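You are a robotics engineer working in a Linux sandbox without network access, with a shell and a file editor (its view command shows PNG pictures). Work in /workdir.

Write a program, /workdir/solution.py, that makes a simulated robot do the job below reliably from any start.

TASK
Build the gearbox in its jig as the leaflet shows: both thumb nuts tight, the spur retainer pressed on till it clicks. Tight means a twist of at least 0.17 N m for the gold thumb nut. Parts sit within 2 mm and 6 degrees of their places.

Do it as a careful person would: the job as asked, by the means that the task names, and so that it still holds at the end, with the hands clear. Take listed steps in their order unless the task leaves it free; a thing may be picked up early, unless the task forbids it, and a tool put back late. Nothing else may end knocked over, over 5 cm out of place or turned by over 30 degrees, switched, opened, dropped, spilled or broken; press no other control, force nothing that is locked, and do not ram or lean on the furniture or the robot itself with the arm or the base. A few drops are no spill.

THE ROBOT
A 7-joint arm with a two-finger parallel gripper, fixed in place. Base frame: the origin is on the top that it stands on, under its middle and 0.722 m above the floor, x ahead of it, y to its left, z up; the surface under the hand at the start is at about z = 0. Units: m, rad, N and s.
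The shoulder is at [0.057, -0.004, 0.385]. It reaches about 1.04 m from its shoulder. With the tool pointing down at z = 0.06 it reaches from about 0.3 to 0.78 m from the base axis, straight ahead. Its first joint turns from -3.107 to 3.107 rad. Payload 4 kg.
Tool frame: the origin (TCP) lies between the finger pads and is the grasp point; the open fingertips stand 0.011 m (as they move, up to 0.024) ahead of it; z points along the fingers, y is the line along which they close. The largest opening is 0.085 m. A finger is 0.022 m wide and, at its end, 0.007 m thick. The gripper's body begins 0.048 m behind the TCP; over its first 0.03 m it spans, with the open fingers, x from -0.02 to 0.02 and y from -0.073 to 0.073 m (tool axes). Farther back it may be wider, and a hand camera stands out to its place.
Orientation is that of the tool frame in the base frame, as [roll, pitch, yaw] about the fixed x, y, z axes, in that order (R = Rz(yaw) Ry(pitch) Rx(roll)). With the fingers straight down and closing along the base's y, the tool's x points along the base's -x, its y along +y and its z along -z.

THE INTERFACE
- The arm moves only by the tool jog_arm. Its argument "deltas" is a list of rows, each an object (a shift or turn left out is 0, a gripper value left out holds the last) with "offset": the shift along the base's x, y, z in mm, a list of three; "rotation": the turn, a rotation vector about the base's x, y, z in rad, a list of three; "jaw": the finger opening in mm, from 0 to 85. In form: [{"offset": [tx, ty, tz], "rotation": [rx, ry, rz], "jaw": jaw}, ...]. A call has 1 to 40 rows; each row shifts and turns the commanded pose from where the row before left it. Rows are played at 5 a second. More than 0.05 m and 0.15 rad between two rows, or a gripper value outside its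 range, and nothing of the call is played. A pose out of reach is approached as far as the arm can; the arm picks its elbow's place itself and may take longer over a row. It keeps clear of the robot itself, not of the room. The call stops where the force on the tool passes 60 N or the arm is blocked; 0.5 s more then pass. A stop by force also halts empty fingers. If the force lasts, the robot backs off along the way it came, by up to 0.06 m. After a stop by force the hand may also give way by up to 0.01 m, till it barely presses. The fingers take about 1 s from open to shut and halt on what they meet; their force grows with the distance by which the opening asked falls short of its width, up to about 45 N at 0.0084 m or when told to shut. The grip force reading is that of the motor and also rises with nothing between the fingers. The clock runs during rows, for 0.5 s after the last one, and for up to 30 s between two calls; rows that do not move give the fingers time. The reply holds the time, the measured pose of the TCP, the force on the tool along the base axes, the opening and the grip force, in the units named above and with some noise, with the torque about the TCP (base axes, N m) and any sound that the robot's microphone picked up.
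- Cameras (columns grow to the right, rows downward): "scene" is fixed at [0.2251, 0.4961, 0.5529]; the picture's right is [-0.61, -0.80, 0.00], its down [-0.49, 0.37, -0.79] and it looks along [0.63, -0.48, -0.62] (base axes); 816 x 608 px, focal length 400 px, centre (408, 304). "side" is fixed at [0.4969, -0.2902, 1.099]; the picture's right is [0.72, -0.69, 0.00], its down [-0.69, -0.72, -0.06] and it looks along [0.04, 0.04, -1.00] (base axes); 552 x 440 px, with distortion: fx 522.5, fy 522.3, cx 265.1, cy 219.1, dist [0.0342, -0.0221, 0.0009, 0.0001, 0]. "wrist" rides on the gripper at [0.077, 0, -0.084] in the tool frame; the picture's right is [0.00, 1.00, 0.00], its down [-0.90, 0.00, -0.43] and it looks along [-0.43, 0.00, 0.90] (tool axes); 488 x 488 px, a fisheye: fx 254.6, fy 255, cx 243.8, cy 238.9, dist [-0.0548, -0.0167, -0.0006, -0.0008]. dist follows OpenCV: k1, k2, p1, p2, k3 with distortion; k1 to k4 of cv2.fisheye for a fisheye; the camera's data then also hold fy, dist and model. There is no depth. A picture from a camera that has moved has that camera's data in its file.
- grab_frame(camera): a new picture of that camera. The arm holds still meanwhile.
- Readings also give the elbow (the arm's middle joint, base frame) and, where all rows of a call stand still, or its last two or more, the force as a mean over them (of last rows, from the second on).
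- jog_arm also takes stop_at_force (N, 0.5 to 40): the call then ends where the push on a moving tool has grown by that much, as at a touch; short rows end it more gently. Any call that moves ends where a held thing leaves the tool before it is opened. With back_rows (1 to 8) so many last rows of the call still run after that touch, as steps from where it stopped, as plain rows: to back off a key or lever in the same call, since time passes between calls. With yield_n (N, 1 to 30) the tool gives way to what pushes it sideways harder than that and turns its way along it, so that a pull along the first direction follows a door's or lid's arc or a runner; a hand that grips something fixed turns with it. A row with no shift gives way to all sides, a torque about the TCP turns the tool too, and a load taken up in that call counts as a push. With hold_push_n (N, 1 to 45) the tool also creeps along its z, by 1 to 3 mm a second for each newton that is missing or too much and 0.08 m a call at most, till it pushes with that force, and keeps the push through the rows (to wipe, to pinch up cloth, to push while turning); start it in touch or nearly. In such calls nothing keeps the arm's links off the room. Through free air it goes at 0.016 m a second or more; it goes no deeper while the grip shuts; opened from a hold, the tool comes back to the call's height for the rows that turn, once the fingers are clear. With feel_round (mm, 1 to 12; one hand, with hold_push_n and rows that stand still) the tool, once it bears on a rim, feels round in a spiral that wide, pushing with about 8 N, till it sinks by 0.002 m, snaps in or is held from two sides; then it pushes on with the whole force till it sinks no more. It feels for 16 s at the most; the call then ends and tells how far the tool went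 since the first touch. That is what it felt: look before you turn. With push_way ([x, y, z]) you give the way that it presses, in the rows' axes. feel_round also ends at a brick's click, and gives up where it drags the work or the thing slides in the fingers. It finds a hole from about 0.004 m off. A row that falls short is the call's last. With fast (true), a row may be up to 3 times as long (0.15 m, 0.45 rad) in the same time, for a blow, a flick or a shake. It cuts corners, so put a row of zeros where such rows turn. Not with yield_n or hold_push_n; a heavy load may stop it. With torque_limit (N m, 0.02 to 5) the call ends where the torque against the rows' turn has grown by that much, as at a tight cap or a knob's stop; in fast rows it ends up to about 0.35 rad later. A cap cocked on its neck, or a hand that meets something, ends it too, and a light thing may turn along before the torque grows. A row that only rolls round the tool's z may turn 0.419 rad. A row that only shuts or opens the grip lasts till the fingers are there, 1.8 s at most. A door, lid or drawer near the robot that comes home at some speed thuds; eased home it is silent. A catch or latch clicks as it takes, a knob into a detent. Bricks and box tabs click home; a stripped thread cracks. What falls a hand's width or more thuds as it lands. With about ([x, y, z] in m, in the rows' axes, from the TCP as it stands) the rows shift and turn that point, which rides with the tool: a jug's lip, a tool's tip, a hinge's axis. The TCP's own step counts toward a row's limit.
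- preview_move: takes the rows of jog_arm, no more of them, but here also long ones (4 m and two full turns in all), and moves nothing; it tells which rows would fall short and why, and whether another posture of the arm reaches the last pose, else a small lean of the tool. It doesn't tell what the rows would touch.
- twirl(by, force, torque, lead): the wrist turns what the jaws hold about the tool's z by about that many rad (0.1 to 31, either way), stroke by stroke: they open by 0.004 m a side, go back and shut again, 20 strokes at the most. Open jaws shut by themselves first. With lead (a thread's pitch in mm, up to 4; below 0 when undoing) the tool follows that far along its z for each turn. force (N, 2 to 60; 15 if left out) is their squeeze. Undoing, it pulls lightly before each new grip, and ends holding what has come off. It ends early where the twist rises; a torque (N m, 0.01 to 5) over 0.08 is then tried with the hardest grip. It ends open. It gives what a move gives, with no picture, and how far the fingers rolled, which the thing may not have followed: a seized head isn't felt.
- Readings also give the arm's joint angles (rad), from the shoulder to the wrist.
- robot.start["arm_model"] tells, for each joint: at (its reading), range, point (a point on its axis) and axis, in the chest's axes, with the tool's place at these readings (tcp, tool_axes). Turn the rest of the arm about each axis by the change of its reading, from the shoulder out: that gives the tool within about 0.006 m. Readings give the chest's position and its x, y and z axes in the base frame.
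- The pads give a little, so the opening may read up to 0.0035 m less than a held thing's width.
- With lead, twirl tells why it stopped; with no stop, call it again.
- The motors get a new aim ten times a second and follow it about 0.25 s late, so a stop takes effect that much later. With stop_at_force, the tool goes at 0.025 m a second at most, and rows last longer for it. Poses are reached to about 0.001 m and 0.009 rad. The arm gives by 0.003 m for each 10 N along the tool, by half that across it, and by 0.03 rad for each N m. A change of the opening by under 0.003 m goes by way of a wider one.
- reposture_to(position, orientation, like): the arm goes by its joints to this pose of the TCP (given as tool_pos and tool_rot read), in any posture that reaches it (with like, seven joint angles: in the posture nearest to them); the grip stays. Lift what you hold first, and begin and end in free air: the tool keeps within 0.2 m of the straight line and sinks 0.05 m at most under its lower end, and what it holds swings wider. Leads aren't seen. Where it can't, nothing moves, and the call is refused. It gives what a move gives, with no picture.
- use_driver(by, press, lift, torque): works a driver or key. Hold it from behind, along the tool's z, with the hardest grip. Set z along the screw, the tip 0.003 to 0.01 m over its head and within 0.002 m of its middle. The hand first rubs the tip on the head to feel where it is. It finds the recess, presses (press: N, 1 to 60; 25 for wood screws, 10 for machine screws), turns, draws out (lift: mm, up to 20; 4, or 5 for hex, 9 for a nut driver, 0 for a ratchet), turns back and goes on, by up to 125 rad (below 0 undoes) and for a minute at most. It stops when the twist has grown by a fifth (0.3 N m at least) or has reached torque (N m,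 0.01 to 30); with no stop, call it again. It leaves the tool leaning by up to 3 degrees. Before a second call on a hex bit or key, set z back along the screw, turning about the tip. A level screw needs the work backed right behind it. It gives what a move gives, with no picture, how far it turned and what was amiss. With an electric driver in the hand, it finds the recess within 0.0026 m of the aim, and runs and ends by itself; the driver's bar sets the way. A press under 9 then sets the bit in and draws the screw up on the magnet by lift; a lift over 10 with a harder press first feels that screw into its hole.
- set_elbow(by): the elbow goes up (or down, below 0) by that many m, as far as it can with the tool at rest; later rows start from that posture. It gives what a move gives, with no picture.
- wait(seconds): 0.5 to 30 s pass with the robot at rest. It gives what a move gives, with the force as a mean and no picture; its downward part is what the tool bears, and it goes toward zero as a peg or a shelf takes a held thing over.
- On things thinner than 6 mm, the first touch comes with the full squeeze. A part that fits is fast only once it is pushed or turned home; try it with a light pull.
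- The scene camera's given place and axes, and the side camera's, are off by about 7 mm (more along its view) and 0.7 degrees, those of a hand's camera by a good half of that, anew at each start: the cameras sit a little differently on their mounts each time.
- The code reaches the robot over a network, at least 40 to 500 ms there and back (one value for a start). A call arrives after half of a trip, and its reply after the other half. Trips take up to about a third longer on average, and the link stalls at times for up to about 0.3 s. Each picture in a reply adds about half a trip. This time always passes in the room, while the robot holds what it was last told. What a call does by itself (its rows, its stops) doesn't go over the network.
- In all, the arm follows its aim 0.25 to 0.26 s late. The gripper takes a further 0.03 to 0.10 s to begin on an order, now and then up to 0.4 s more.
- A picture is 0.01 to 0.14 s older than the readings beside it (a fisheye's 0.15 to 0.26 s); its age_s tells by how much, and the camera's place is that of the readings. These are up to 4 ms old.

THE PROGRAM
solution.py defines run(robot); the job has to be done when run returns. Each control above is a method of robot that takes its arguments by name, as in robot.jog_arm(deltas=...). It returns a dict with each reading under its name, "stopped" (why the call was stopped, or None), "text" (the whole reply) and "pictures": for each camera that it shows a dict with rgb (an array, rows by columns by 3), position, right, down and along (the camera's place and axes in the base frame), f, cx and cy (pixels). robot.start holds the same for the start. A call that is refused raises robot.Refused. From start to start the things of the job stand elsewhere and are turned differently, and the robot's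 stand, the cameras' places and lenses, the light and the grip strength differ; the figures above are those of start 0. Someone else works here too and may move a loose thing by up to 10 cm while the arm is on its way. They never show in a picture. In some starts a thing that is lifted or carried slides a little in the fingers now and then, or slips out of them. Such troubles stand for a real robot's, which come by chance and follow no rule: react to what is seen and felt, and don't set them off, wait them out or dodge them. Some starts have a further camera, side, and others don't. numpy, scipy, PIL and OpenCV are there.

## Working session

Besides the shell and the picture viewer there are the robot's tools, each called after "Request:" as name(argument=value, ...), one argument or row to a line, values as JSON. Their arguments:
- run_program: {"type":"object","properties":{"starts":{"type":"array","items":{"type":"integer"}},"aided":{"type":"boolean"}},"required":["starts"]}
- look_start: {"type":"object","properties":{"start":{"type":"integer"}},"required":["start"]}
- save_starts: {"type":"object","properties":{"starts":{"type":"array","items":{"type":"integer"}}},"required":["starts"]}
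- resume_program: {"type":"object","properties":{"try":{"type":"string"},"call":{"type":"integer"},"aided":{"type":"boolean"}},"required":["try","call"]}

Start 0 reads:
t: 0.0
tool_pos: [0.4699, -0.331, 0.2712]
tool_rot: [3.142, 0.0, 3.142]
force: [0.5, 0.5, 0.7]
torque: [-0.01, 0.03, 0.0]
opening: 0.0852
grip_force: 0.0
joint angles: [-0.585, 0.628, 0.164, 1.424, -0.108, 1.098, -2.374]
elbow: [0.264, -0.1433, 0.7235]
chest position: [-0.0001, -0.0001, 0.385]
chest axes: [[1.0, -0.0002, 0.0], [0.0002, 1.0, 0.0], [0.0, 0.0, 1.0]]
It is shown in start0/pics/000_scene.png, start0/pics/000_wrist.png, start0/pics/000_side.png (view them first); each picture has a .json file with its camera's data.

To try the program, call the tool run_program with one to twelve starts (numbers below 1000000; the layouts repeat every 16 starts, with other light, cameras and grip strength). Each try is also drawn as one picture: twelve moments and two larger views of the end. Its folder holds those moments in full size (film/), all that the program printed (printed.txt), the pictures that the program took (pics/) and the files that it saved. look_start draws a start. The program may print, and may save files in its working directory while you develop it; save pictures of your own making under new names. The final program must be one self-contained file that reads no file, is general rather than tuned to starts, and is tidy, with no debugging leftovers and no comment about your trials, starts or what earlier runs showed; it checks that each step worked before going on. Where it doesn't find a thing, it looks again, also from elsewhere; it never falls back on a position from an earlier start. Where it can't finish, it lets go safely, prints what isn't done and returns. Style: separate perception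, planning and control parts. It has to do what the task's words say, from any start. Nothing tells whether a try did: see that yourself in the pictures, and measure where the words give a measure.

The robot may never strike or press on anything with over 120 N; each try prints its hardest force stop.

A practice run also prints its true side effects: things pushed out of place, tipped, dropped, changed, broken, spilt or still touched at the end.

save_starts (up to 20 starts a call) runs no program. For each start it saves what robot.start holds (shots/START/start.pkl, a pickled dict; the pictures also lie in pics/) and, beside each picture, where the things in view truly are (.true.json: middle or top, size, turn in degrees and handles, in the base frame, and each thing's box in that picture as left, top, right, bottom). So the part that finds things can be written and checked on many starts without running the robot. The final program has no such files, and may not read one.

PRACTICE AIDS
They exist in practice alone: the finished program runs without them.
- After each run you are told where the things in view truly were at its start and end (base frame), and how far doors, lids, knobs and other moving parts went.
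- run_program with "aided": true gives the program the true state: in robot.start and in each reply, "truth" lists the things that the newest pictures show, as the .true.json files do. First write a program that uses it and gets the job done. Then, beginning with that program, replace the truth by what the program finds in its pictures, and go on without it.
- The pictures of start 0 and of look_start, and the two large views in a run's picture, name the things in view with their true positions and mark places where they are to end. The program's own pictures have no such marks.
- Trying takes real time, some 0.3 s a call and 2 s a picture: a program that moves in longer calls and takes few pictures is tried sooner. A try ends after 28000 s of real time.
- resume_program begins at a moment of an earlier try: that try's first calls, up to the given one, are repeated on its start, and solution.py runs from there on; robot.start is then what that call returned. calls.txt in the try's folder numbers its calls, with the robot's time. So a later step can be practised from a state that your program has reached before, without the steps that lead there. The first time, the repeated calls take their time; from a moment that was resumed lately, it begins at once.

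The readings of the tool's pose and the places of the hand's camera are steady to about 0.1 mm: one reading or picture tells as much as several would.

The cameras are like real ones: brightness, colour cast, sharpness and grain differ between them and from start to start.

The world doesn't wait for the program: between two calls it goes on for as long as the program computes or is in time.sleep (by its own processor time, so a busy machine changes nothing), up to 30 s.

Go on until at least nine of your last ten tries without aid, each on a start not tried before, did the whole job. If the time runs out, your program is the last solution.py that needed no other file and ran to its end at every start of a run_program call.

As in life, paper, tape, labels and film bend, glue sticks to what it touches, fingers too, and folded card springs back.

```bash
cd /workdir; ls -laR . | head -50; cat start0/pics/*.json; nproc; free -g; python3 -c "import cv2, scipy, numpy; print(cv2.__version__, scipy.__version__, numpy.__version__)"
```

```text
.:
total 16
drwxr-xr-x  4 agent agent 4096 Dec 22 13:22 .
drwxr-xr-x 22 root  root  4096 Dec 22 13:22 ..
drwxr-xr-x  2 agent agent 4096 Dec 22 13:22 pics
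drwxr-xr-x  3 agent agent 4096 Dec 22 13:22 start0

./pics:
total 8
drwxr-xr-x 2 agent agent 4096 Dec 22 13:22 .
drwxr-xr-x 4 agent agent 4096 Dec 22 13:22 ..

./start0:
total 12
drwxr-xr-x 3 agent agent 4096 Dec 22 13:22 .
drwxr-xr-x 4 agent agent 4096 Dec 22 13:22 ..
drwxr-xr-x 2 agent agent 4096 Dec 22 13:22 pics

./start0/pics:
total 1232
drwxr-xr-x 2 agent agent   4096 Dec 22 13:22 .
drwxr-xr-x 3 agent agent   4096 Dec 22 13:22 ..
-rw-r--r-- 1 agent agent    198 Jan  1  1970 000_scene.json
-rw-r--r-- 1 agent agent 610748 Jan  1  1970 000_scene.png
-rw-r--r-- 1 agent agent    275 Jan  1  1970 000_side.json
-rw-r--r-- 1 agent agent 311398 Jan  1  1970 000_side.png
-rw-r--r-- 1 agent agent    277 Jan  1  1970 000_wrist.json
-rw-r--r-- 1 agent agent 307749 Jan  1  1970 000_wrist.png
{"position": [0.2251, 0.4961, 0.5529], "right": [-0.6059, -0.7955, 0.0], "down": [-0.4906, 0.3736, -0.7872], "along": [0.6263, -0.477, -0.6166], "f": 400.5, "cx": 408.0, "cy": 304.0, "age_s": 0.091}{"position": [0.4969, -0.2902, 1.099], "right": [0.7193, -0.6947, 0.0], "down": [-0.6934, -0.718, -0.0615], "along": [0.0427, 0.0442, -0.9981], "f": 522.5, "cx": 265.1, "cy": 219.1, "fy": 522.3, "dist": [0.0342, -0.0221, 0.0009, 0.0001, 0], "model": "radial", "age_s": 0.099}{"position": [0.3933, -0.3311, 0.3553], "right": [0.0007, 1.0, -0.0006], "down": [0.9026, -0.0003, 0.4306], "along": [0.4306, -0.0009, -0.9026], "f": 254.6, "cx": 243.8, "cy": 238.9, "fy": 255.0, "dist": [-0.0548, -0.0167, -0.0006, -0.0008], "model": "fisheye", "age_s": 0.181}2
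               total        used        free      shared  buff/cache   available
Mem:               3           0           3           0           0           3
Swap:              0           0           0
4.12.0 1.16.1 2.3.5
```

View /workdir/start0/pics/000_scene.png

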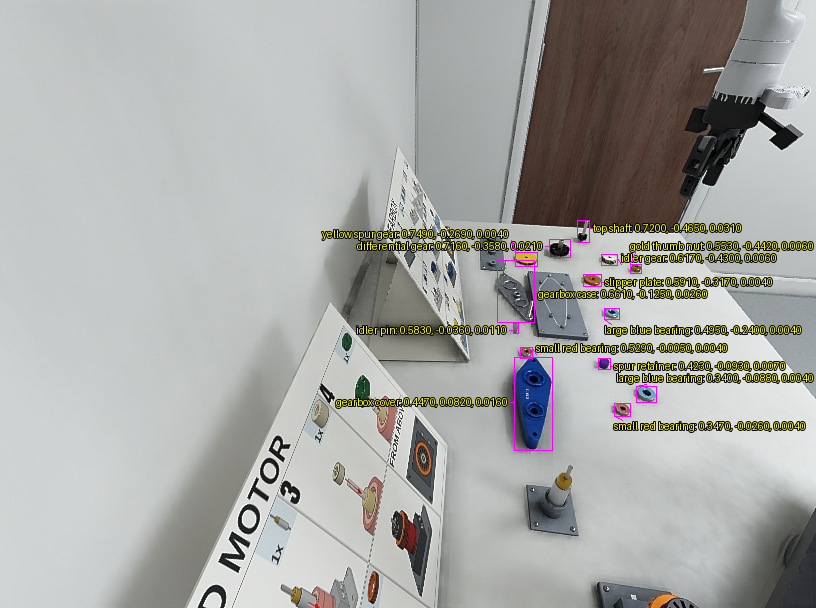

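View /workdir/start0/pics/000_wrist.png

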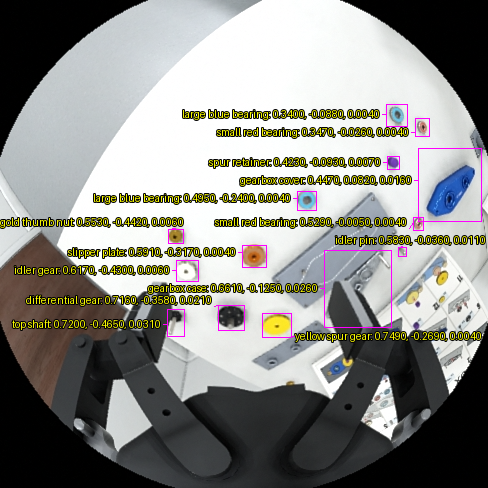

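View /workdir/start0/pics/000_side.png

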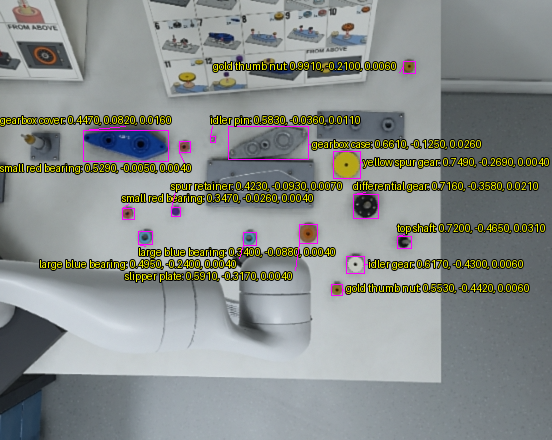

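Request:
save_starts(
  starts=[0,1,2,3,4,5,6,7,8,9,10,11,12,13,14,15],
)

```text
shots/0: start.pkl, pics/000_scene.true.json, pics/000_wrist.true.json, pics/000_side.true.json
shots/1: start.pkl, pics/000_scene.true.json, pics/000_wrist.true.json, pics/000_side.true.json
shots/2: start.pkl, pics/000_scene.true.json, pics/000_wrist.true.json, pics/000_side.true.json
shots/3: start.pkl, pics/000_scene.true.json, pics/000_wrist.true.json, pics/000_side.true.json
shots/4: start.pkl, pics/000_scene.true.json, pics/000_wrist.true.json, pics/000_side.true.json
shots/5: start.pkl, pics/000_scene.true.json, pics/000_wrist.true.json, pics/000_side.true.json
shots/6: start.pkl, pics/000_scene.true.json, pics/000_wrist.true.json, pics/000_side.true.json
shots/7: start.pkl, pics/000_scene.true.json, pics/000_wrist.true.json, pics/000_side.true.json
shots/8: start.pkl, pics/000_scene.true.json, pics/000_wrist.true.json, pics/000_side.true.json
shots/9: start.pkl, pics/000_scene.true.json, pics/000_wrist.true.json, pics/000_side.true.json
shots/10: start.pkl, pics/000_scene.true.json, pics/000_wrist.true.json, pics/000_side.true.json
shots/11: start.pkl, pics/000_scene.true.json, pics/000_wrist.true.json, pics/000_side.true.json
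shots/12: start.pkl, pics/000_scene.true.json, pics/000_wrist.true.json, pics/000_side.true.json
shots/13: start.pkl, pics/000_scene.true.json, pics/000_wrist.true.json, pics/000_side.true.json
shots/14: start.pkl, pics/000_scene.true.json, pics/000_wrist.true.json, pics/000_side.true.json
shots/15: start.pkl, pics/000_scene.true.json, pics/000_wrist.true.json, pics/000_side.true.json
```

```bash
cd /workdir; ls -R shots/0; python3 -c "
import pickle,json
s=pickle.load(open('shots/0/start.pkl','rb'))
for k,v in s.items():
    if k=='pictures':
        for c,p in v.items(): print(c,{a:(b if a!='rgb' else b.shape) for a,b in p.items()})
    else: print(k,v)
"; cat shots/0/pics/000_side.true.json
```

```text
shots/0:
pics
start.pkl

shots/0/pics:
000_scene.json
000_scene.png
000_scene.true.json
000_side.json
000_side.png
000_side.true.json
000_wrist.json
000_wrist.png
000_wrist.true.json
stopped None
text t: 0.0
tool_pos: [0.4699, -0.331, 0.2712]
tool_rot: [3.142, 0.0, 3.142]
force: [0.5, 0.5, 0.7]
torque: [-0.01, 0.03, 0.0]
opening: 0.0852
grip_force: 0.0
joint angles: [-0.585, 0.628, 0.164, 1.424, -0.108, 1.098, -2.374]
elbow: [0.264, -0.1433, 0.7235]
chest position: [-0.0001, -0.0001, 0.385]
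chest axes: [[1.0, -0.0002, 0.0], [0.0002, 1.0, 0.0], [0.0, 0.0, 1.0]]
t 0.0
tool_pos [0.4699, -0.331, 0.2712]
tool_rot [3.142, 0.0, 3.142]
force [0.5, 0.5, 0.7]
torque [-0.01, 0.03, 0.0]
opening 0.0852
grip_force 0.0
joint angles [-0.585, 0.628, 0.164, 1.424, -0.108, 1.098, -2.374]
elbow [0.264, -0.1433, 0.7235]
chest position [-0.0001, -0.0001, 0.385]
chest axes [[1.0, -0.0002, 0.0], [0.0002, 1.0, 0.0], [0.0, 0.0, 1.0]]
scene {'position': array([0.2251, 0.4961, 0.5529]), 'right': array([-0.6059, -0.7955,  0.    ]), 'down': array([-0.4906,  0.3736, -0.7872]), 'along': array([ 0.6263, -0.477 , -0.6166]), 'f': 400.5, 'cx': 408.0, 'cy': 304.0, 'age_s': 0.091, 'rgb': (608, 816, 3)}
wrist {'position': array([ 0.3933, -0.3311,  0.3553]), 'right': array([ 7.e-04,  1.e+00, -6.e-04]), 'down': array([ 9.026e-01, -3.000e-04,  4.306e-01]), 'along': array([ 4.306e-01, -9.000e-04, -9.026e-01]), 'f': 254.6, 'cx': 243.8, 'cy': 238.9, 'fy': 255.0, 'dist': array([-0.0548, -0.0167, -0.0006, -0.0008]), 'model': 'fisheye', 'age_s': 0.181, 'rgb': (488, 488, 3)}
side {'position': array([ 0.4969, -0.2902,  1.099 ]), 'right': array([ 0.7193, -0.6947,  0.    ]), 'down': array([-0.6934, -0.718 , -0.0615]), 'along': array([ 0.0427,  0.0442, -0.9981]), 'f': 522.5, 'cx': 265.1, 'cy': 219.1, 'fy': 522.3, 'dist': array([ 0.0342, -0.0221,  0.0009,  0.0001,  0.    ]), 'model': 'radial', 'age_s': 0.099, 'rgb': (440, 552, 3)}
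arm_model {'at': [-0.58451, 0.62832, 0.16441, 1.42349, -0.10821, 1.09851, -2.37452], 'range': [[-3.05433, 3.05433], [-2.19911, 2.19911], [-3.05433, 3.05433], [0.03491, 2.53073], [-3.05433, 3.05433], [-2.04204, 2.04204], [-3.05433, 3.05433]], 'point': [[0.06, 0.0, -0.1283], [0.057, -0.0045, 0.0], [0.1567, -0.078, 0.1702], [0.264, -0.1415, 0.3398], [0.4018, -0.2656, 0.2444], [0.4698, -0.3309, 0.1962], [0.4699, -0.3308, 0.0287]], 'axis': [[0.0, 0.0, 1.0], [0.5518, 0.834, 0.0], [-0.4903, 0.3244, -0.809], [0.6547, 0.7497, -0.0962], [-0.641, 0.6182, 0.4549], [0.6942, 0.7198, 0.0], [0.0, 0.0001, 1.0]], 'slides': [False, False, False, False, False, False, False], 'tcp': [0.4699, -0.3308, -0.1133], 'tool_axes': [[-1.0, 0.0002, 0.0], [0.0002, 1.0, 0.0], [0.0, -0.0001, -1.0]]}
{"time_s": 0.0, "things": [{"name": "gearbox case", "centre": [0.661, -0.125, 0.026], "size": [0.172, 0.059, 0.051], "yaw": -28.0, "tilt": 0, "foot_top_z": [0.0, 0.051], "box": [228, 126, 308, 159]}, {"name": "small red bearing", "centre": [0.529, -0.005, 0.004], "size": [0.022, 0.022, 0.008], "yaw": -92.0, "tilt": 0, "foot_top_z": [0.0, 0.008], "box": [179, 141, 190, 152]}, {"name": "large blue bearing", "centre": [0.34, -0.088, 0.004], "size": [0.028, 0.028, 0.008], "yaw": 179.0, "tilt": 0, "foot_top_z": [0.0, 0.008], "box": [138, 231, 152, 244]}, {"name": "small red bearing", "centre": [0.347, -0.026, 0.004], "size": [0.022, 0.022, 0.008], "yaw": -150.0, "tilt": 0, "foot_top_z": [0.0, 0.008], "box": [122, 208, 134, 219]}, {"name": "large blue bearing", "centre": [0.495, -0.24, 0.004], "size": [0.028, 0.028, 0.008], "yaw": 83.0, "tilt": 0, "foot_top_z": [0.0, 0.008], "box": [243, 232, 256, 245]}, {"name": "idler pin", "centre": [0.583, -0.036, 0.011], "size": [0.008, 0.008, 0.022], "yaw": -126.0, "tilt": 0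, "foot_top_z": [0.0, 0.022], "box": [210, 136, 215, 142]}, {"name": "top shaft", "centre": [0.72, -0.465, 0.031], "size": [0.021, 0.021, 0.062], "yaw": -32.0, "tilt": 0, "foot_top_z": [0.0, 0.062], "box": [397, 236, 411, 248]}, {"name": "differential gear", "centre": [0.716, -0.358, 0.021], "size": [0.047, 0.047, 0.042], "yaw": -55.0, "tilt": 0, "foot_top_z": [0.0, 0.042], "box": [353, 194, 378, 218]}, {"name": "idler gear", "centre": [0.617, -0.43, 0.006], "size": [0.031, 0.031, 0.012], "yaw": 4.0, "tilt": 0, "foot_top_z": [0.0, 0.012], "box": [346, 256, 364, 273]}, {"name": "gearbox cover", "centre": [0.447, 0.082, 0.016], "size": [0.172, 0.059, 0.031], "yaw": -50.0, "tilt": 0, "foot_top_z": [0.0, 0.031], "box": [83, 130, 168, 161]}, {"name": "slipper plate", "centre": [0.591, -0.317, 0.004], "size": [0.038, 0.038, 0.008], "yaw": -59.0, "tilt": 0, "foot_top_z": [0.0, 0.008], "box": [299, 224, 317, 243]}, {"name": "yellow spur gear", "centre": [0.749, -0.269, 0.004], "size": [0.053, 0.053, 0.008], "yaw": 108.0, "tilt": 0, "foot_top_z": [0.0, 0.008], "box": [333, 151, 360, 178]}, {"name": "gold thumb nut", "centre": [0.553, -0.442, 0.006], "size": [0.022, 0.022, 0.012], "yaw": -175.0, "tilt": 0, "foot_top_z": [0.0, 0.012], "box": [331, 284, 342, 295]}, {"name": "gold thumb nut", "centre": [0.991, -0.21, 0.006], "size": [0.022, 0.022, 0.012], "yaw": 83.0, "tilt": 0, "foot_top_z": [0.0, 0.012], "box": [403, 61, 415, 73]}, {"name": "spur retainer", "centre": [0.423, -0.093, 0.007], "size": [0.017, 0.017, 0.014], "yaw": -64.0, "tilt": 0, "foot_top_z": [0.0, 0.014], "box": [171, 207, 180, 216]}]}
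```

Request:
look_start(
  start=1,
)

```text
t: 0.0
tool_pos: [-0.0398, 0.4487, 0.2754]
tool_rot: [3.142, 0.0, -3.141]
force: [-1.1, -0.7, -0.5]
torque: [-0.03, -0.03, 0.02]
opening: 0.0851
grip_force: 0.0
joint angles: [1.674, 0.496, -0.166, 1.658, 0.094, 0.995, 1.269]
elbow: [0.0423, 0.1948, 0.7547]
chest position: [-0.0, -0.0001, 0.3849]
chest axes: [[1.0, 0.0, 0.0], [0.0, 1.0, 0.0], [0.0, 0.0, 1.0]]
pictures: runs/002_start1/pics/000_scene.png, runs/002_start1/pics/000_wrist.png, runs/002_start1/pics/000_side.png
```

```bash
cd /workdir; mkdir -p tmp; python3 -c "
from PIL import Image
for cam in ['side','scene','wrist']:
  for part in range(2):
    ims=[Image.open(f'shots/{i}/pics/000_{cam}.png') for i in range(part*8,part*8+8)]
    print([im.size for im in ims])
    w=max(i.size[0] for i in ims);h=max(i.size[1] for i in ims)
    M=Image.new('RGB',(w*4,h*2))
    for k,im in enumerate(ims): M.paste(im,((k%4)*w,(k//4)*h))
    M.save(f'tmp/{cam}{part}.png')
"
```

```text
[(552, 440), (552, 440), (552, 440), (552, 440), (552, 440), (552, 440), (552, 440), (552, 440)]
[(552, 440), (552, 440), (552, 440), (552, 440), (552, 440), (552, 440), (552, 440), (552, 440)]
[(816, 608), (816, 608), (816, 608), (816, 608), (816, 608), (816, 608), (816, 608), (816, 608)]
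[(816, 608), (816, 608), (816, 608), (816, 608), (816, 608), (816, 608), (816, 608), (816, 608)]
[(488, 488), (488, 488), (488, 488), (488, 488), (488, 488), (488, 488), (488, 488), (488, 488)]
[(488, 488), (488, 488), (488, 488), (488, 488), (488, 488), (488, 488), (488, 488), (488, 488)]
```

View /workdir/tmp/side0.png

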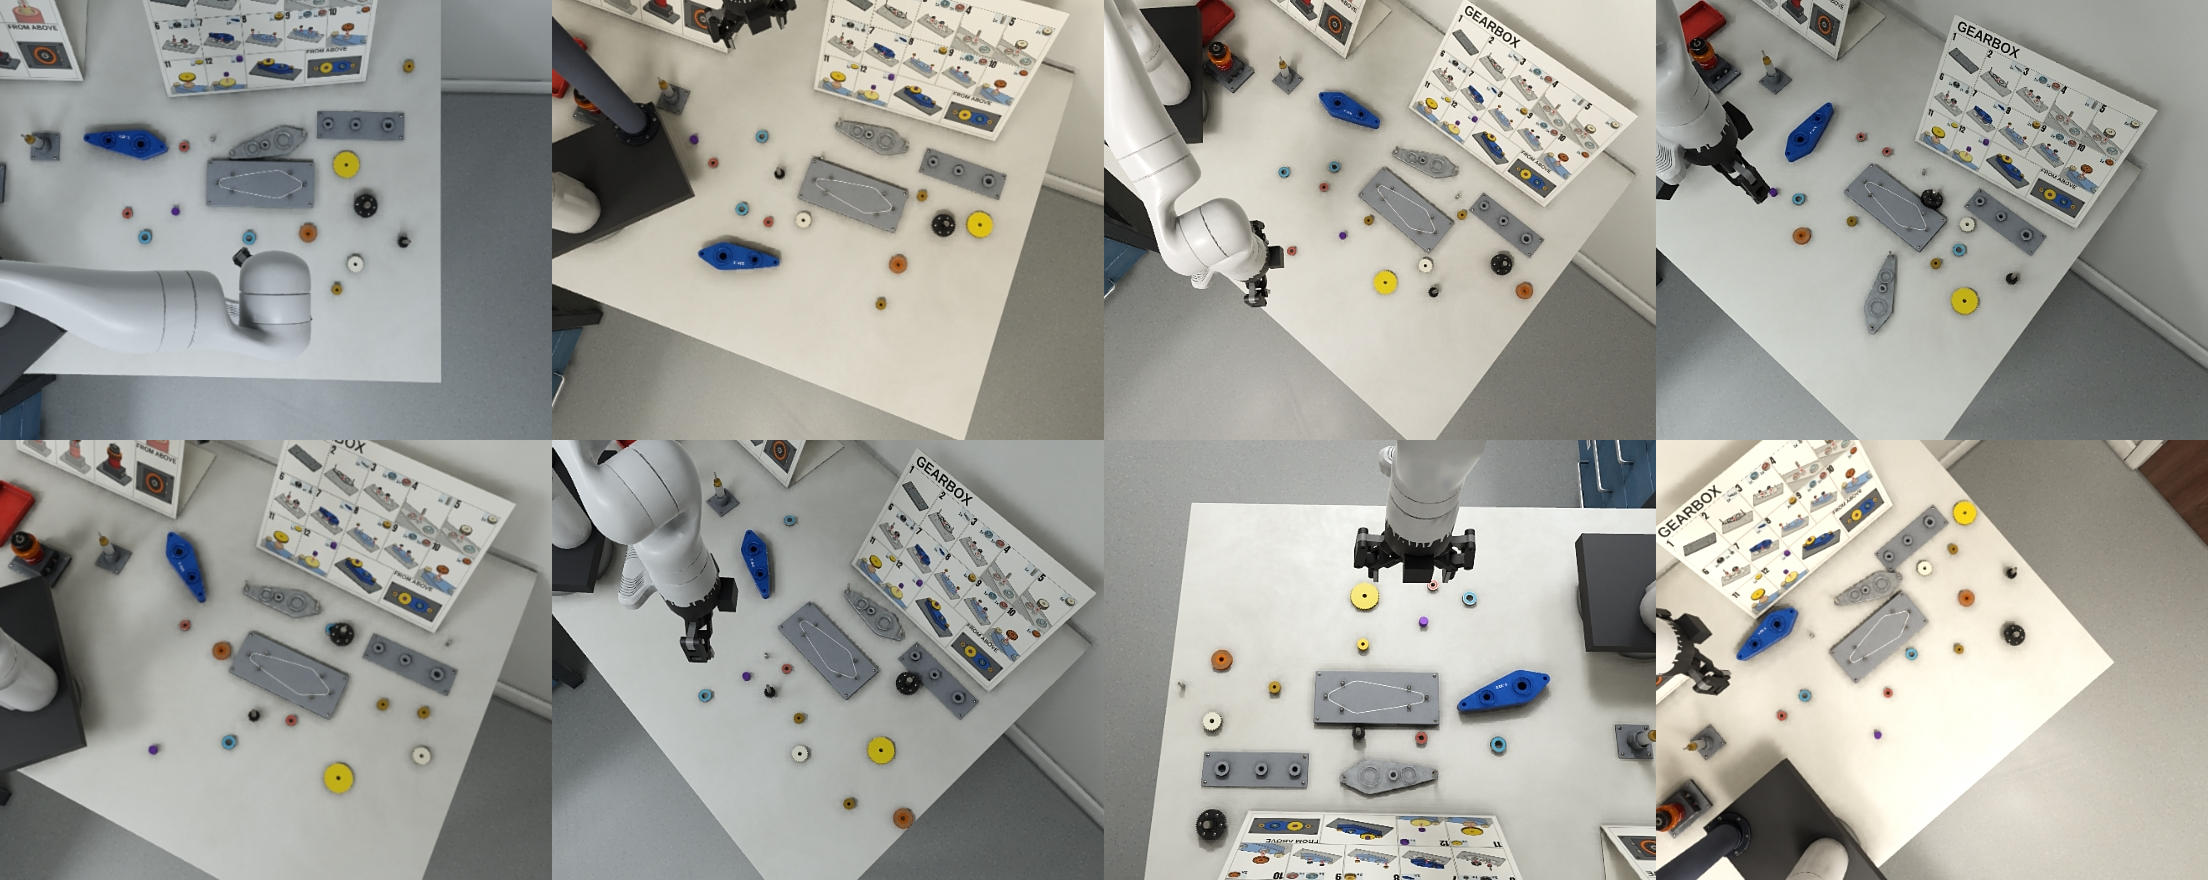

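View /workdir/tmp/wrist0.png

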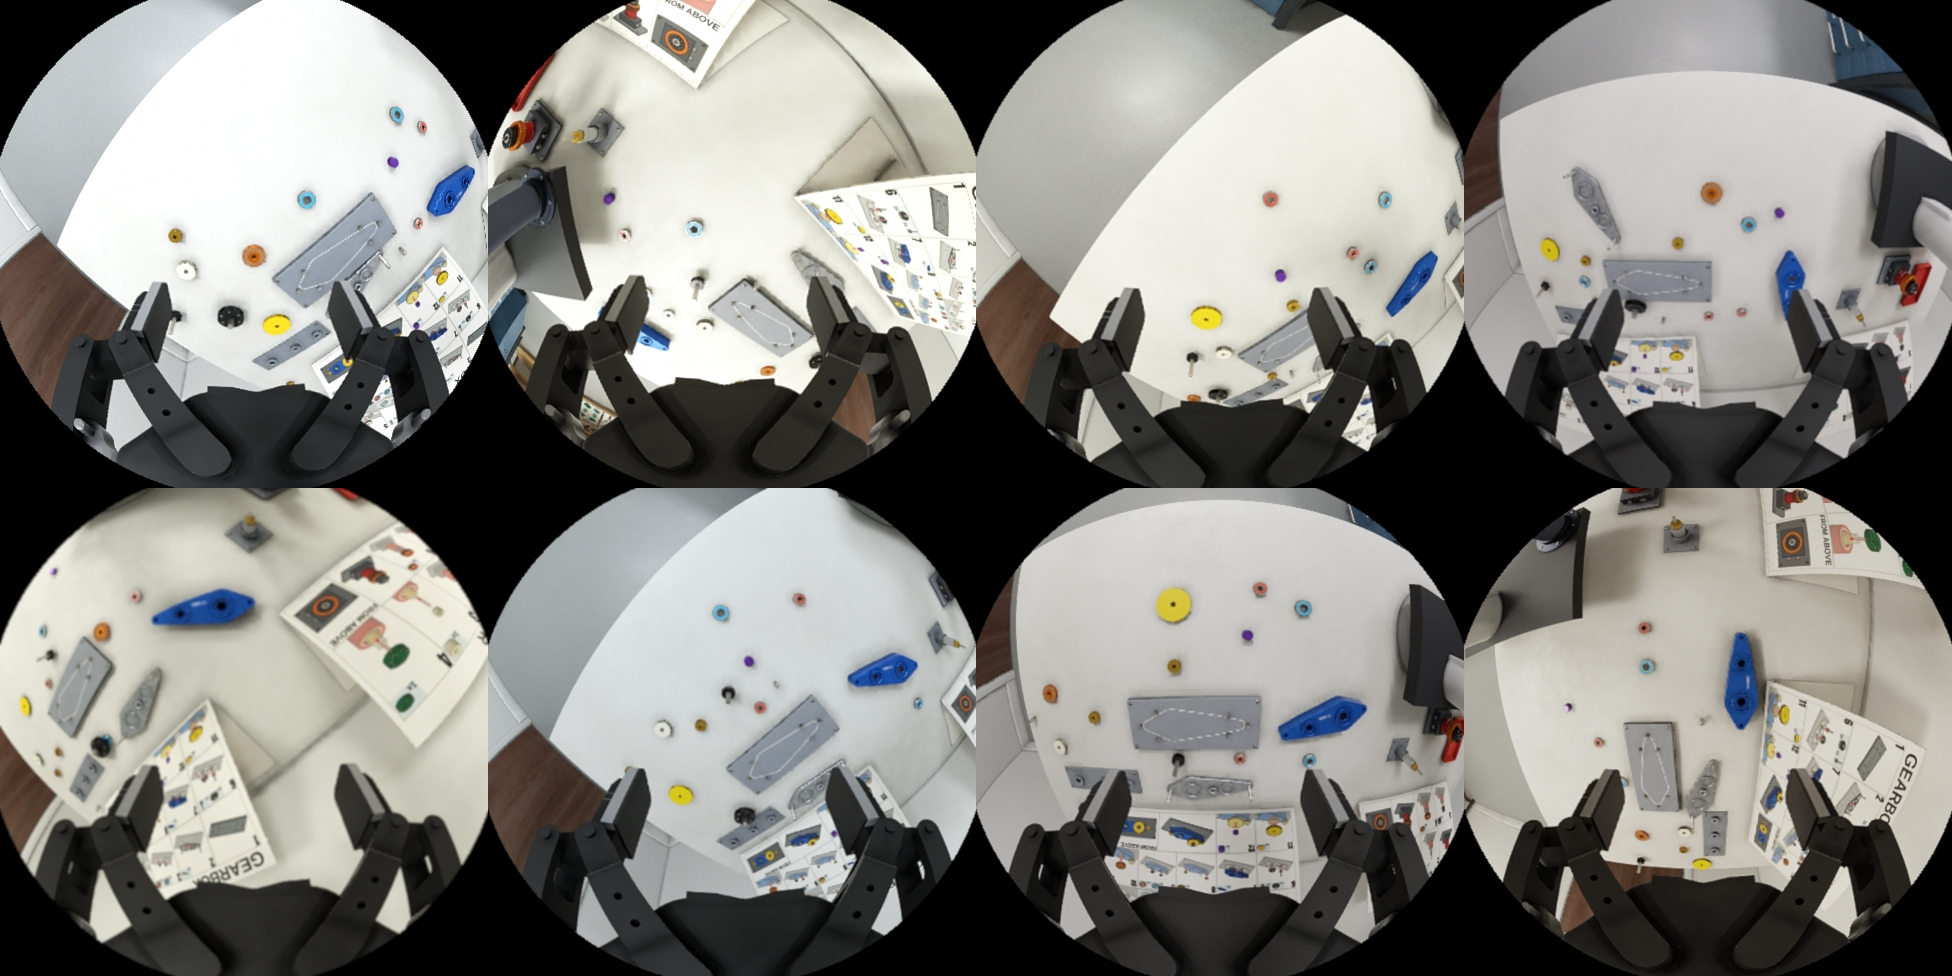

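View /workdir/tmp/scene0.png

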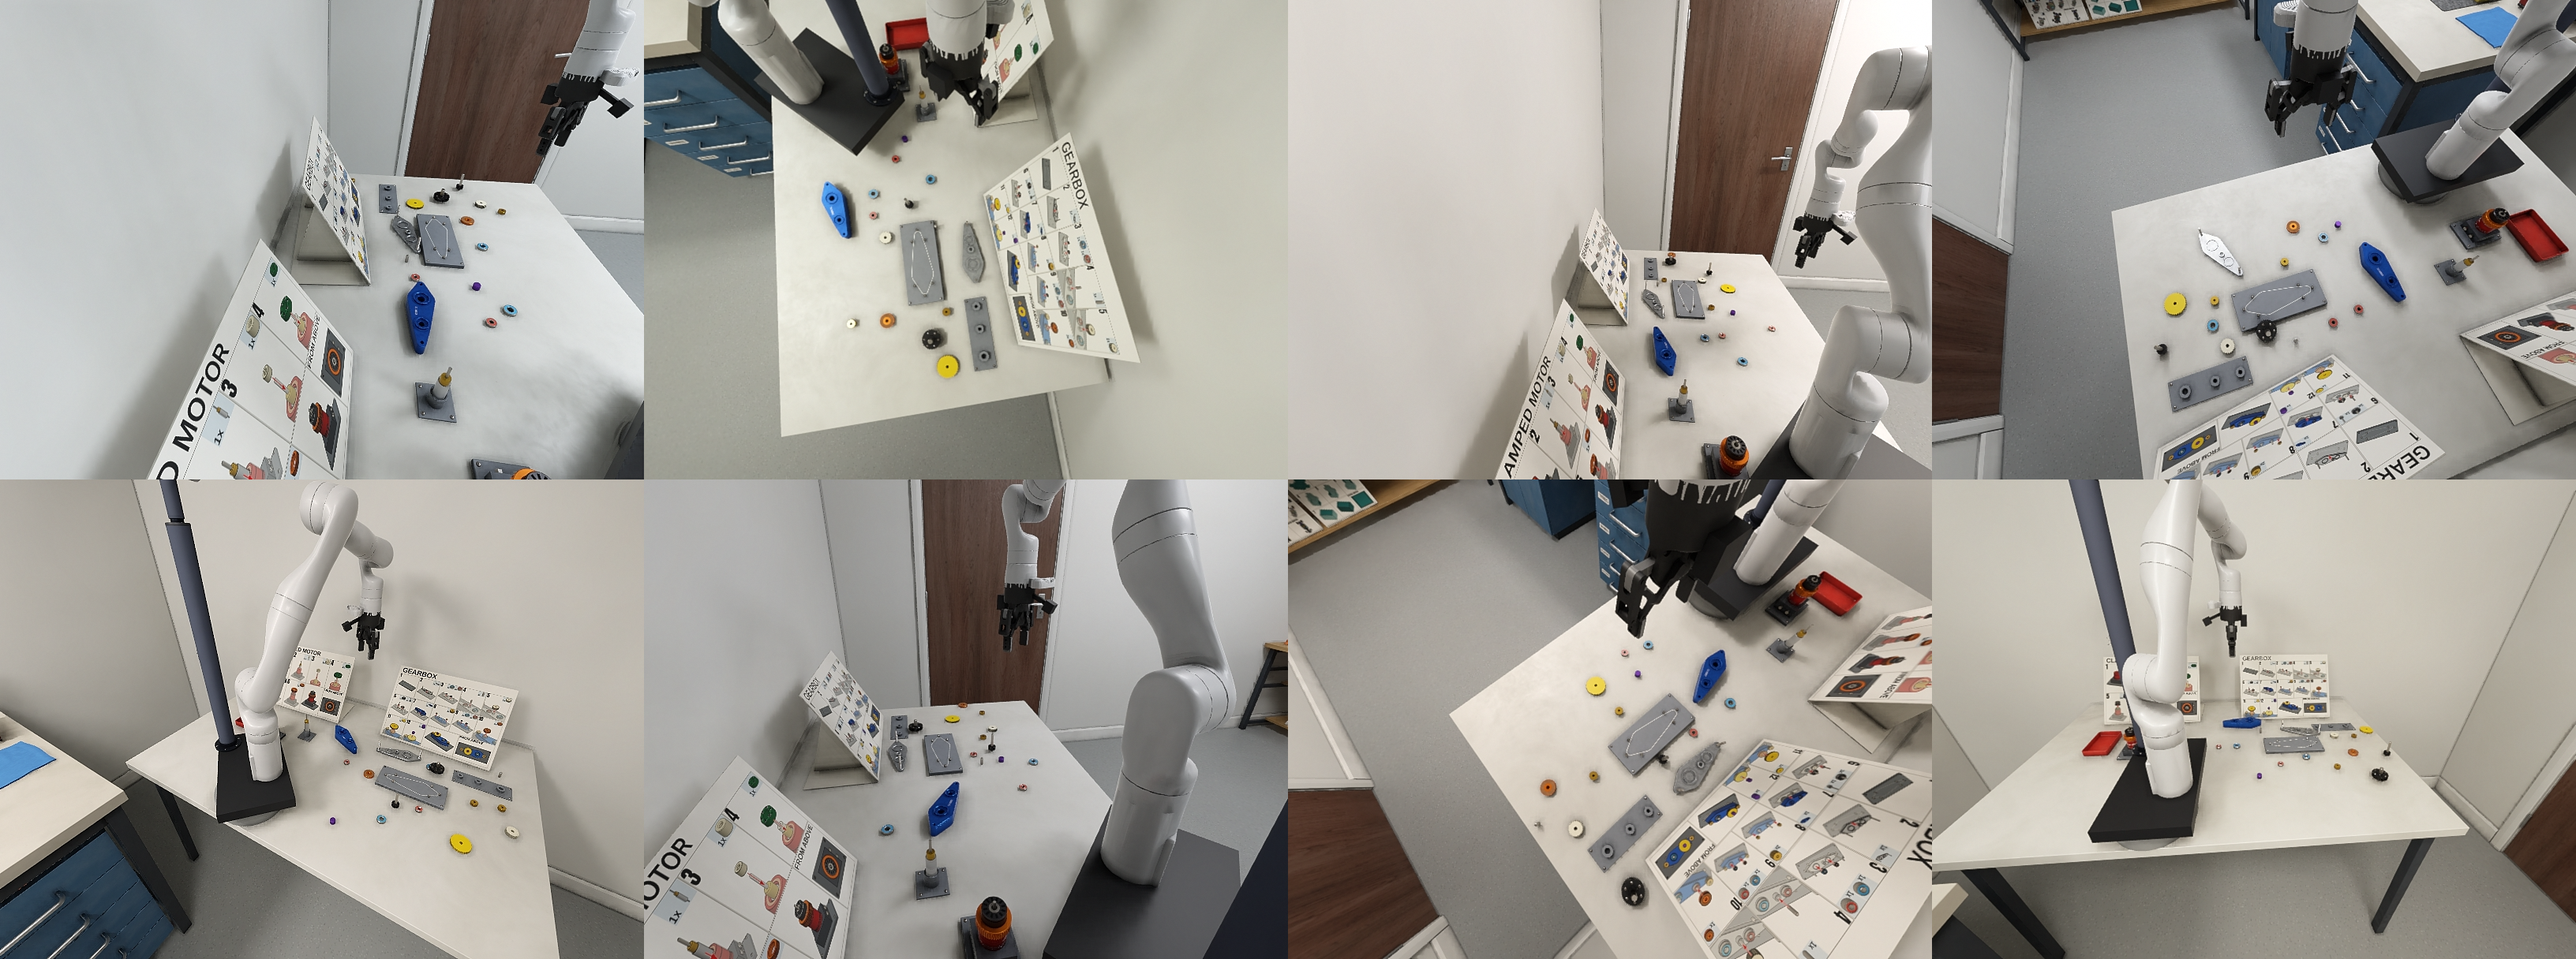

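```bash
cd /workdir; cat > tmp/tab.py <<'E'
import json,pickle,numpy as np
for i in range(16):
    s=pickle.load(open(f'shots/{i}/start.pkl','rb'))
    T={}
    for c in ['side','scene','wrist']:
        for t in json.load(open(f'shots/{i}/pics/000_{c}.true.json'))['things']:
            T[(t['name'],tuple(t['centre']))]=t
    print(i,s['tool_pos'],s['tool_rot'],s['joint angles'],s['chest position'],len(T), 'wrist f',s['pictures']['wrist']['f'])
    print('    '+'; '.join(f"{k[0].split()[-1][:5] if 'bear' not in k[0] else k[0].split()[1]} r{np.hypot(*k[1][:2]):.2f} a{np.degrees(np.arctan2(k[1][1],k[1][0])):.0f}"+(f" T{t['tilt']}" if t['tilt'] else '')+(f" z{t['foot_top_z'][0]}" if t['foot_top_z'][0] else '') for k,t in sorted(T.items())))
E
python3 tmp/tab.py
```

```text
0 [0.4699, -0.331, 0.2712] [3.142, 0.0, 3.142] [-0.585, 0.628, 0.164, 1.424, -0.108, 1.098, -2.374] [-0.0001, -0.0001, 0.385] 15 wrist f 254.6
    gear r0.80 a-27; case r0.67 a-11; cover r0.45 a10; nut r0.71 a-39; nut r1.01 a-12; gear r0.75 a-35; pin r0.58 a-4; blue r0.35 a-15; blue r0.55 a-26; plate r0.67 a-28; red r0.35 a-4; red r0.53 a-1; retai r0.43 a-12; shaft r0.86 a-33; gear r0.80 a-20
1 [-0.0398, 0.4487, 0.2754] [3.142, 0.0, -3.141] [1.674, 0.496, -0.166, 1.658, 0.094, 0.995, 1.269] [-0.0, -0.0001, 0.3849] 16 wrist f 254.6
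    gear r0.77 a60; case r0.63 a77; cover r0.36 a42; leafl r0.77 a86; nut r0.72 a65; nut r0.67 a44; gear r0.47 a58; blue r0.39 a84; blue r0.33 a59; rotor r0.28 a117 z0.005; plate r0.69 a52; red r0.28 a80; red r0.40 a56; retai r0.25 a94; shaft r0.42 a71; gear r0.85 a61
2 [0.2915, -0.4613, 0.2507] [3.141, 0.0, 3.141] [-1.056, 0.63, 0.086, 1.494, -0.059, 1.021, -1.986] [-0.0001, -0.0, 0.3848] 14 wrist f 254.6
    gear r0.93 a-30; case r0.68 a-17; cover r0.47 a-6; nut r0.60 a-34; nut r0.80 a-25; gear r0.77 a-36; blue r0.36 a-33; blue r0.47 a-24; plate r1.00 a-32; red r0.50 a-52; red r0.46 a-32; retai r0.57 a-40; shaft r0.82 a-39; gear r0.72 a-43
3 [0.0302, -0.4377, 0.3434] [-3.141, 0.0, 3.142] [-1.599, 0.365, 0.059, 1.616, -0.023, 1.162, -1.477] [-0.0, -0.0001, 0.3848] 15 wrist f 254.6
    gear r0.67 a-62 T24 z-0.01; case r0.65 a-83; cover r0.37 a-45; nut r0.52 a-72; nut r0.72 a-74; gear r0.76 a-66; pin r0.64 a-57; blue r0.38 a-72; blue r0.76 a-70; plate r0.43 a-82; red r0.49 a-48; red r0.55 a-52; retai r0.32 a-73; shaft r0.88 a-72; gear r0.81 a-77
4 [0.4766, 0.2612, 0.3501] [-3.142, 0.0, 3.141] [0.288, 0.52, -0.44, 1.401, 0.223, 1.269, 2.398] [0.0, 0.0, 0.3848] 16 wrist f 254.6
    gear r0.65 a-5; case r0.56 a6; cover r0.44 a26; nut r0.71 a-18; nut r0.79 a-19; gear r0.78 a-26; pin r0.86 a-10; blue r0.41 a-28; blue r0.64 a-4; rotor r0.37 a47 z0.005; plate r0.41 a-2; red r0.36 a11; red r0.53 a-21; retai r0.27 a-36; shaft r0.46 a-21; gear r0.63 a-31
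5 [0.4485, -0.3071, 0.35] [-3.141, 0.0, -3.141] [-0.517, 0.487, 0.248, 1.408, -0.12, 1.262, -2.368] [-0.0, -0.0001, 0.3849] 15 wrist f 254.6
    gear r0.85 a-19; case r0.73 a-9; cover r0.46 a-1; nut r0.68 a-33; nut r0.87 a-38; gear r0.73 a-37; pin r0.55 a-25; blue r0.50 a-41; blue r0.53 a13; plate r0.96 a-35; red r0.39 a-30; red r0.60 a-26; retai r0.53 a-32; shaft r0.60 a-32; gear r0.86 a-30
6 [0.0928, -0.4504, 0.3123] [3.141, 0.0, 3.142] [-1.45, 0.422, 0.072, 1.632, -0.033, 1.087, -1.609] [0.0001, 0.0001, 0.3847] 15 wrist f 254.6
    gear r0.87 a-61; case r0.57 a-55; cover r0.32 a-55; nut r0.53 a-80; nut r0.70 a-75; gear r0.82 a-73; pin r0.86 a-78; blue r0.32 a-90; blue r0.39 a-45; plate r0.79 a-81; red r0.39 a-94; red r0.49 a-57; retai r0.41 a-83; shaft r0.58 a-63; gear r0.52 a-90
7 [0.2155, 0.4062, 0.345] [3.142, 0.0, 3.141] [1.122, 0.36, -0.11, 1.621, 0.042, 1.162, 1.899] [-0.0001, 0.0001, 0.3849] 16 wrist f 254.6
    gear r0.69 a8; case r0.63 a39; cover r0.53 a62; leafl r0.76 a53; nut r0.58 a15; nut r0.78 a26; gear r0.72 a29; blue r0.38 a54; blue r0.52 a25; rotor r0.37 a92 z0.005; plate r0.69 a20; red r0.34 a63; red r0.41 a26; retai r0.32 a23; shaft r0.80 a15; gear r0.88 a26
8 [0.2312, 0.4808, 0.2863] [3.14, 0.0, -3.141] [1.122, 0.586, -0.169, 1.457, 0.105, 1.107, 1.831] [0.0001, -0.0001, 0.3848] 16 wrist f 254.6
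    gear r0.68 a3; case r0.48 a42; cover r0.36 a63; leafl r0.68 a45; nut r0.58 a30; nut r0.66 a20; gear r0.47 a7; pin r0.55 a27; blue r0.26 a21; blue r0.35 a39; plate r0.87 a28; red r0.34 a-5; red r0.41 a6; retai r0.41 a14; shaft r0.76 a9; gear r0.72 a16
9 [0.5417, -0.0429, 0.276] [3.142, 0.0, -3.141] [0.4, 0.623, 0.796, 1.599, -0.48, 1.124, -2.63] [0.0, 0.0001, 0.3847] 16 wrist f 254.6
    gear r0.31 a16; case r0.48 a30; cover r0.68 a56; leafl r0.66 a23; nut r0.18 a-9; nut r0.36 a14; gear r0.19 a44; pin r0.29 a39; blue r0.26 a50; blue r0.37 a61; plate r0.23 a15; red r0.44 a72; red r0.59 a52; retai r0.42 a63; shaft r0.33 a-3 T99 z-0.009; gear r0.26 a-15
10 [0.4386, 0.2698, 0.3116] [-3.142, 0.0, -3.142] [0.408, 0.476, -0.312, 1.578, 0.157, 1.112, 2.382] [0.0001, 0.0001, 0.3849] 16 wrist f 254.6
    gear r0.28 a-42; bell r0.90 a26 z0.078; case r0.53 a-10; cover r0.55 a34; nut r0.30 a-24; nut r0.52 a-25; gear r0.26 a-4; blue r0.63 a23; blue r0.59 a9; rotor r0.80 a18 z0.005; plate r0.44 a19; red r0.30 a22; red r0.50 a20; retai r0.49 a12; shaft r0.45 a-55; gear r0.31 a-55
11 [0.3401, -0.2853, 0.3106] [-3.142, 0.0, -3.142] [-0.744, 0.318, 0.07, 1.805, -0.026, 1.021, -2.318] [-0.0001, -0.0, 0.3849] 15 wrist f 254.6
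    gear r0.78 a-23 T24 z-0.01; case r0.69 a-6; cover r0.54 a8; nut r0.68 a-34; nut r0.87 a-30; gear r0.98 a-25; pin r0.94 a-24; blue r0.48 a-6; blue r0.64 a-26; plate r0.94 a-29; red r0.44 a-25; red r0.49 a-31; retai r0.42 a-4; shaft r0.62 a-31; gear r0.86 a-22
12 [0.3591, -0.3164, 0.2549] [3.141, 0.0, 3.142] [-0.752, 0.466, 0.093, 1.778, -0.052, 0.899, -2.274] [0.0002, 0.0002, 0.3848] 16 wrist f 254.6
    gear r0.76 a-88; case r0.63 a-59; cover r0.41 a-90; leafl r0.71 a-44; nut r0.47 a-81; nut r0.83 a-81; gear r0.86 a-73; pin r0.51 a-74; blue r0.38 a-69; blue r0.48 a-40; plate r0.77 a-82; red r0.40 a-58; red r0.42 a-45; retai r0.36 a-49; shaft r0.44 a-52; gear r0.61 a-86
13 [0.1496, 0.4345, 0.3018] [3.142, 0.0, -3.141] [1.278, 0.426, -0.124, 1.672, 0.059, 1.047, 1.723] [-0.0001, 0.0, 0.3848] 16 wrist f 254.6
    gear r0.22 a12; case r0.51 a35; cover r0.66 a48; nut r0.21 a-21; nut r0.41 a-11; gear r0.26 a-12; pin r0.32 a18; blue r0.40 a57; blue r0.62 a53; rotor r0.80 a63 z0.005; plate r0.31 a71; red r0.36 a61; red r0.57 a71; retai r0.73 a58; shaft r0.30 a48; gear r0.33 a4
14 [0.5403, 0.06, 0.3382] [-3.141, 0.002, -3.142] [-0.421, 0.653, -0.958, 1.445, 0.539, 1.319, 2.571] [-0.0, -0.0001, 0.3848] 16 wrist f 254.6
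    gear r0.85 a-22; case r0.69 a-5; cover r0.52 a9; leafl r0.80 a6; nut r0.51 a-26; nut r0.56 a-29; gear r0.76 a-26; pin r0.54 a-33; blue r0.42 a-11; blue r0.77 a-21; plate r0.94 a-29; red r0.47 a-39; red r0.40 a2; retai r0.33 a-31; shaft r0.74 a-42; gear r0.82 a-32
15 [0.2393, -0.4878, 0.2622] [-3.141, 0.0, -3.142] [-1.169, 0.623, 0.086, 1.463, -0.058, 1.058, -1.874] [-0.0, 0.0001, 0.3849] 15 wrist f 254.6
    gear r0.71 a-18 T24 z-0.01; case r0.59 a-2; cover r0.29 a-36; nut r0.75 a-31; nut r0.84 a-32; gear r0.86 a-23; pin r0.47 a-23; blue r0.30 a-4; blue r0.38 a2; plate r0.46 a-0; red r0.60 a-29; red r0.73 a-5; retai r0.39 a-14; shaft r0.49 a-33; gear r0.53 a-27
```

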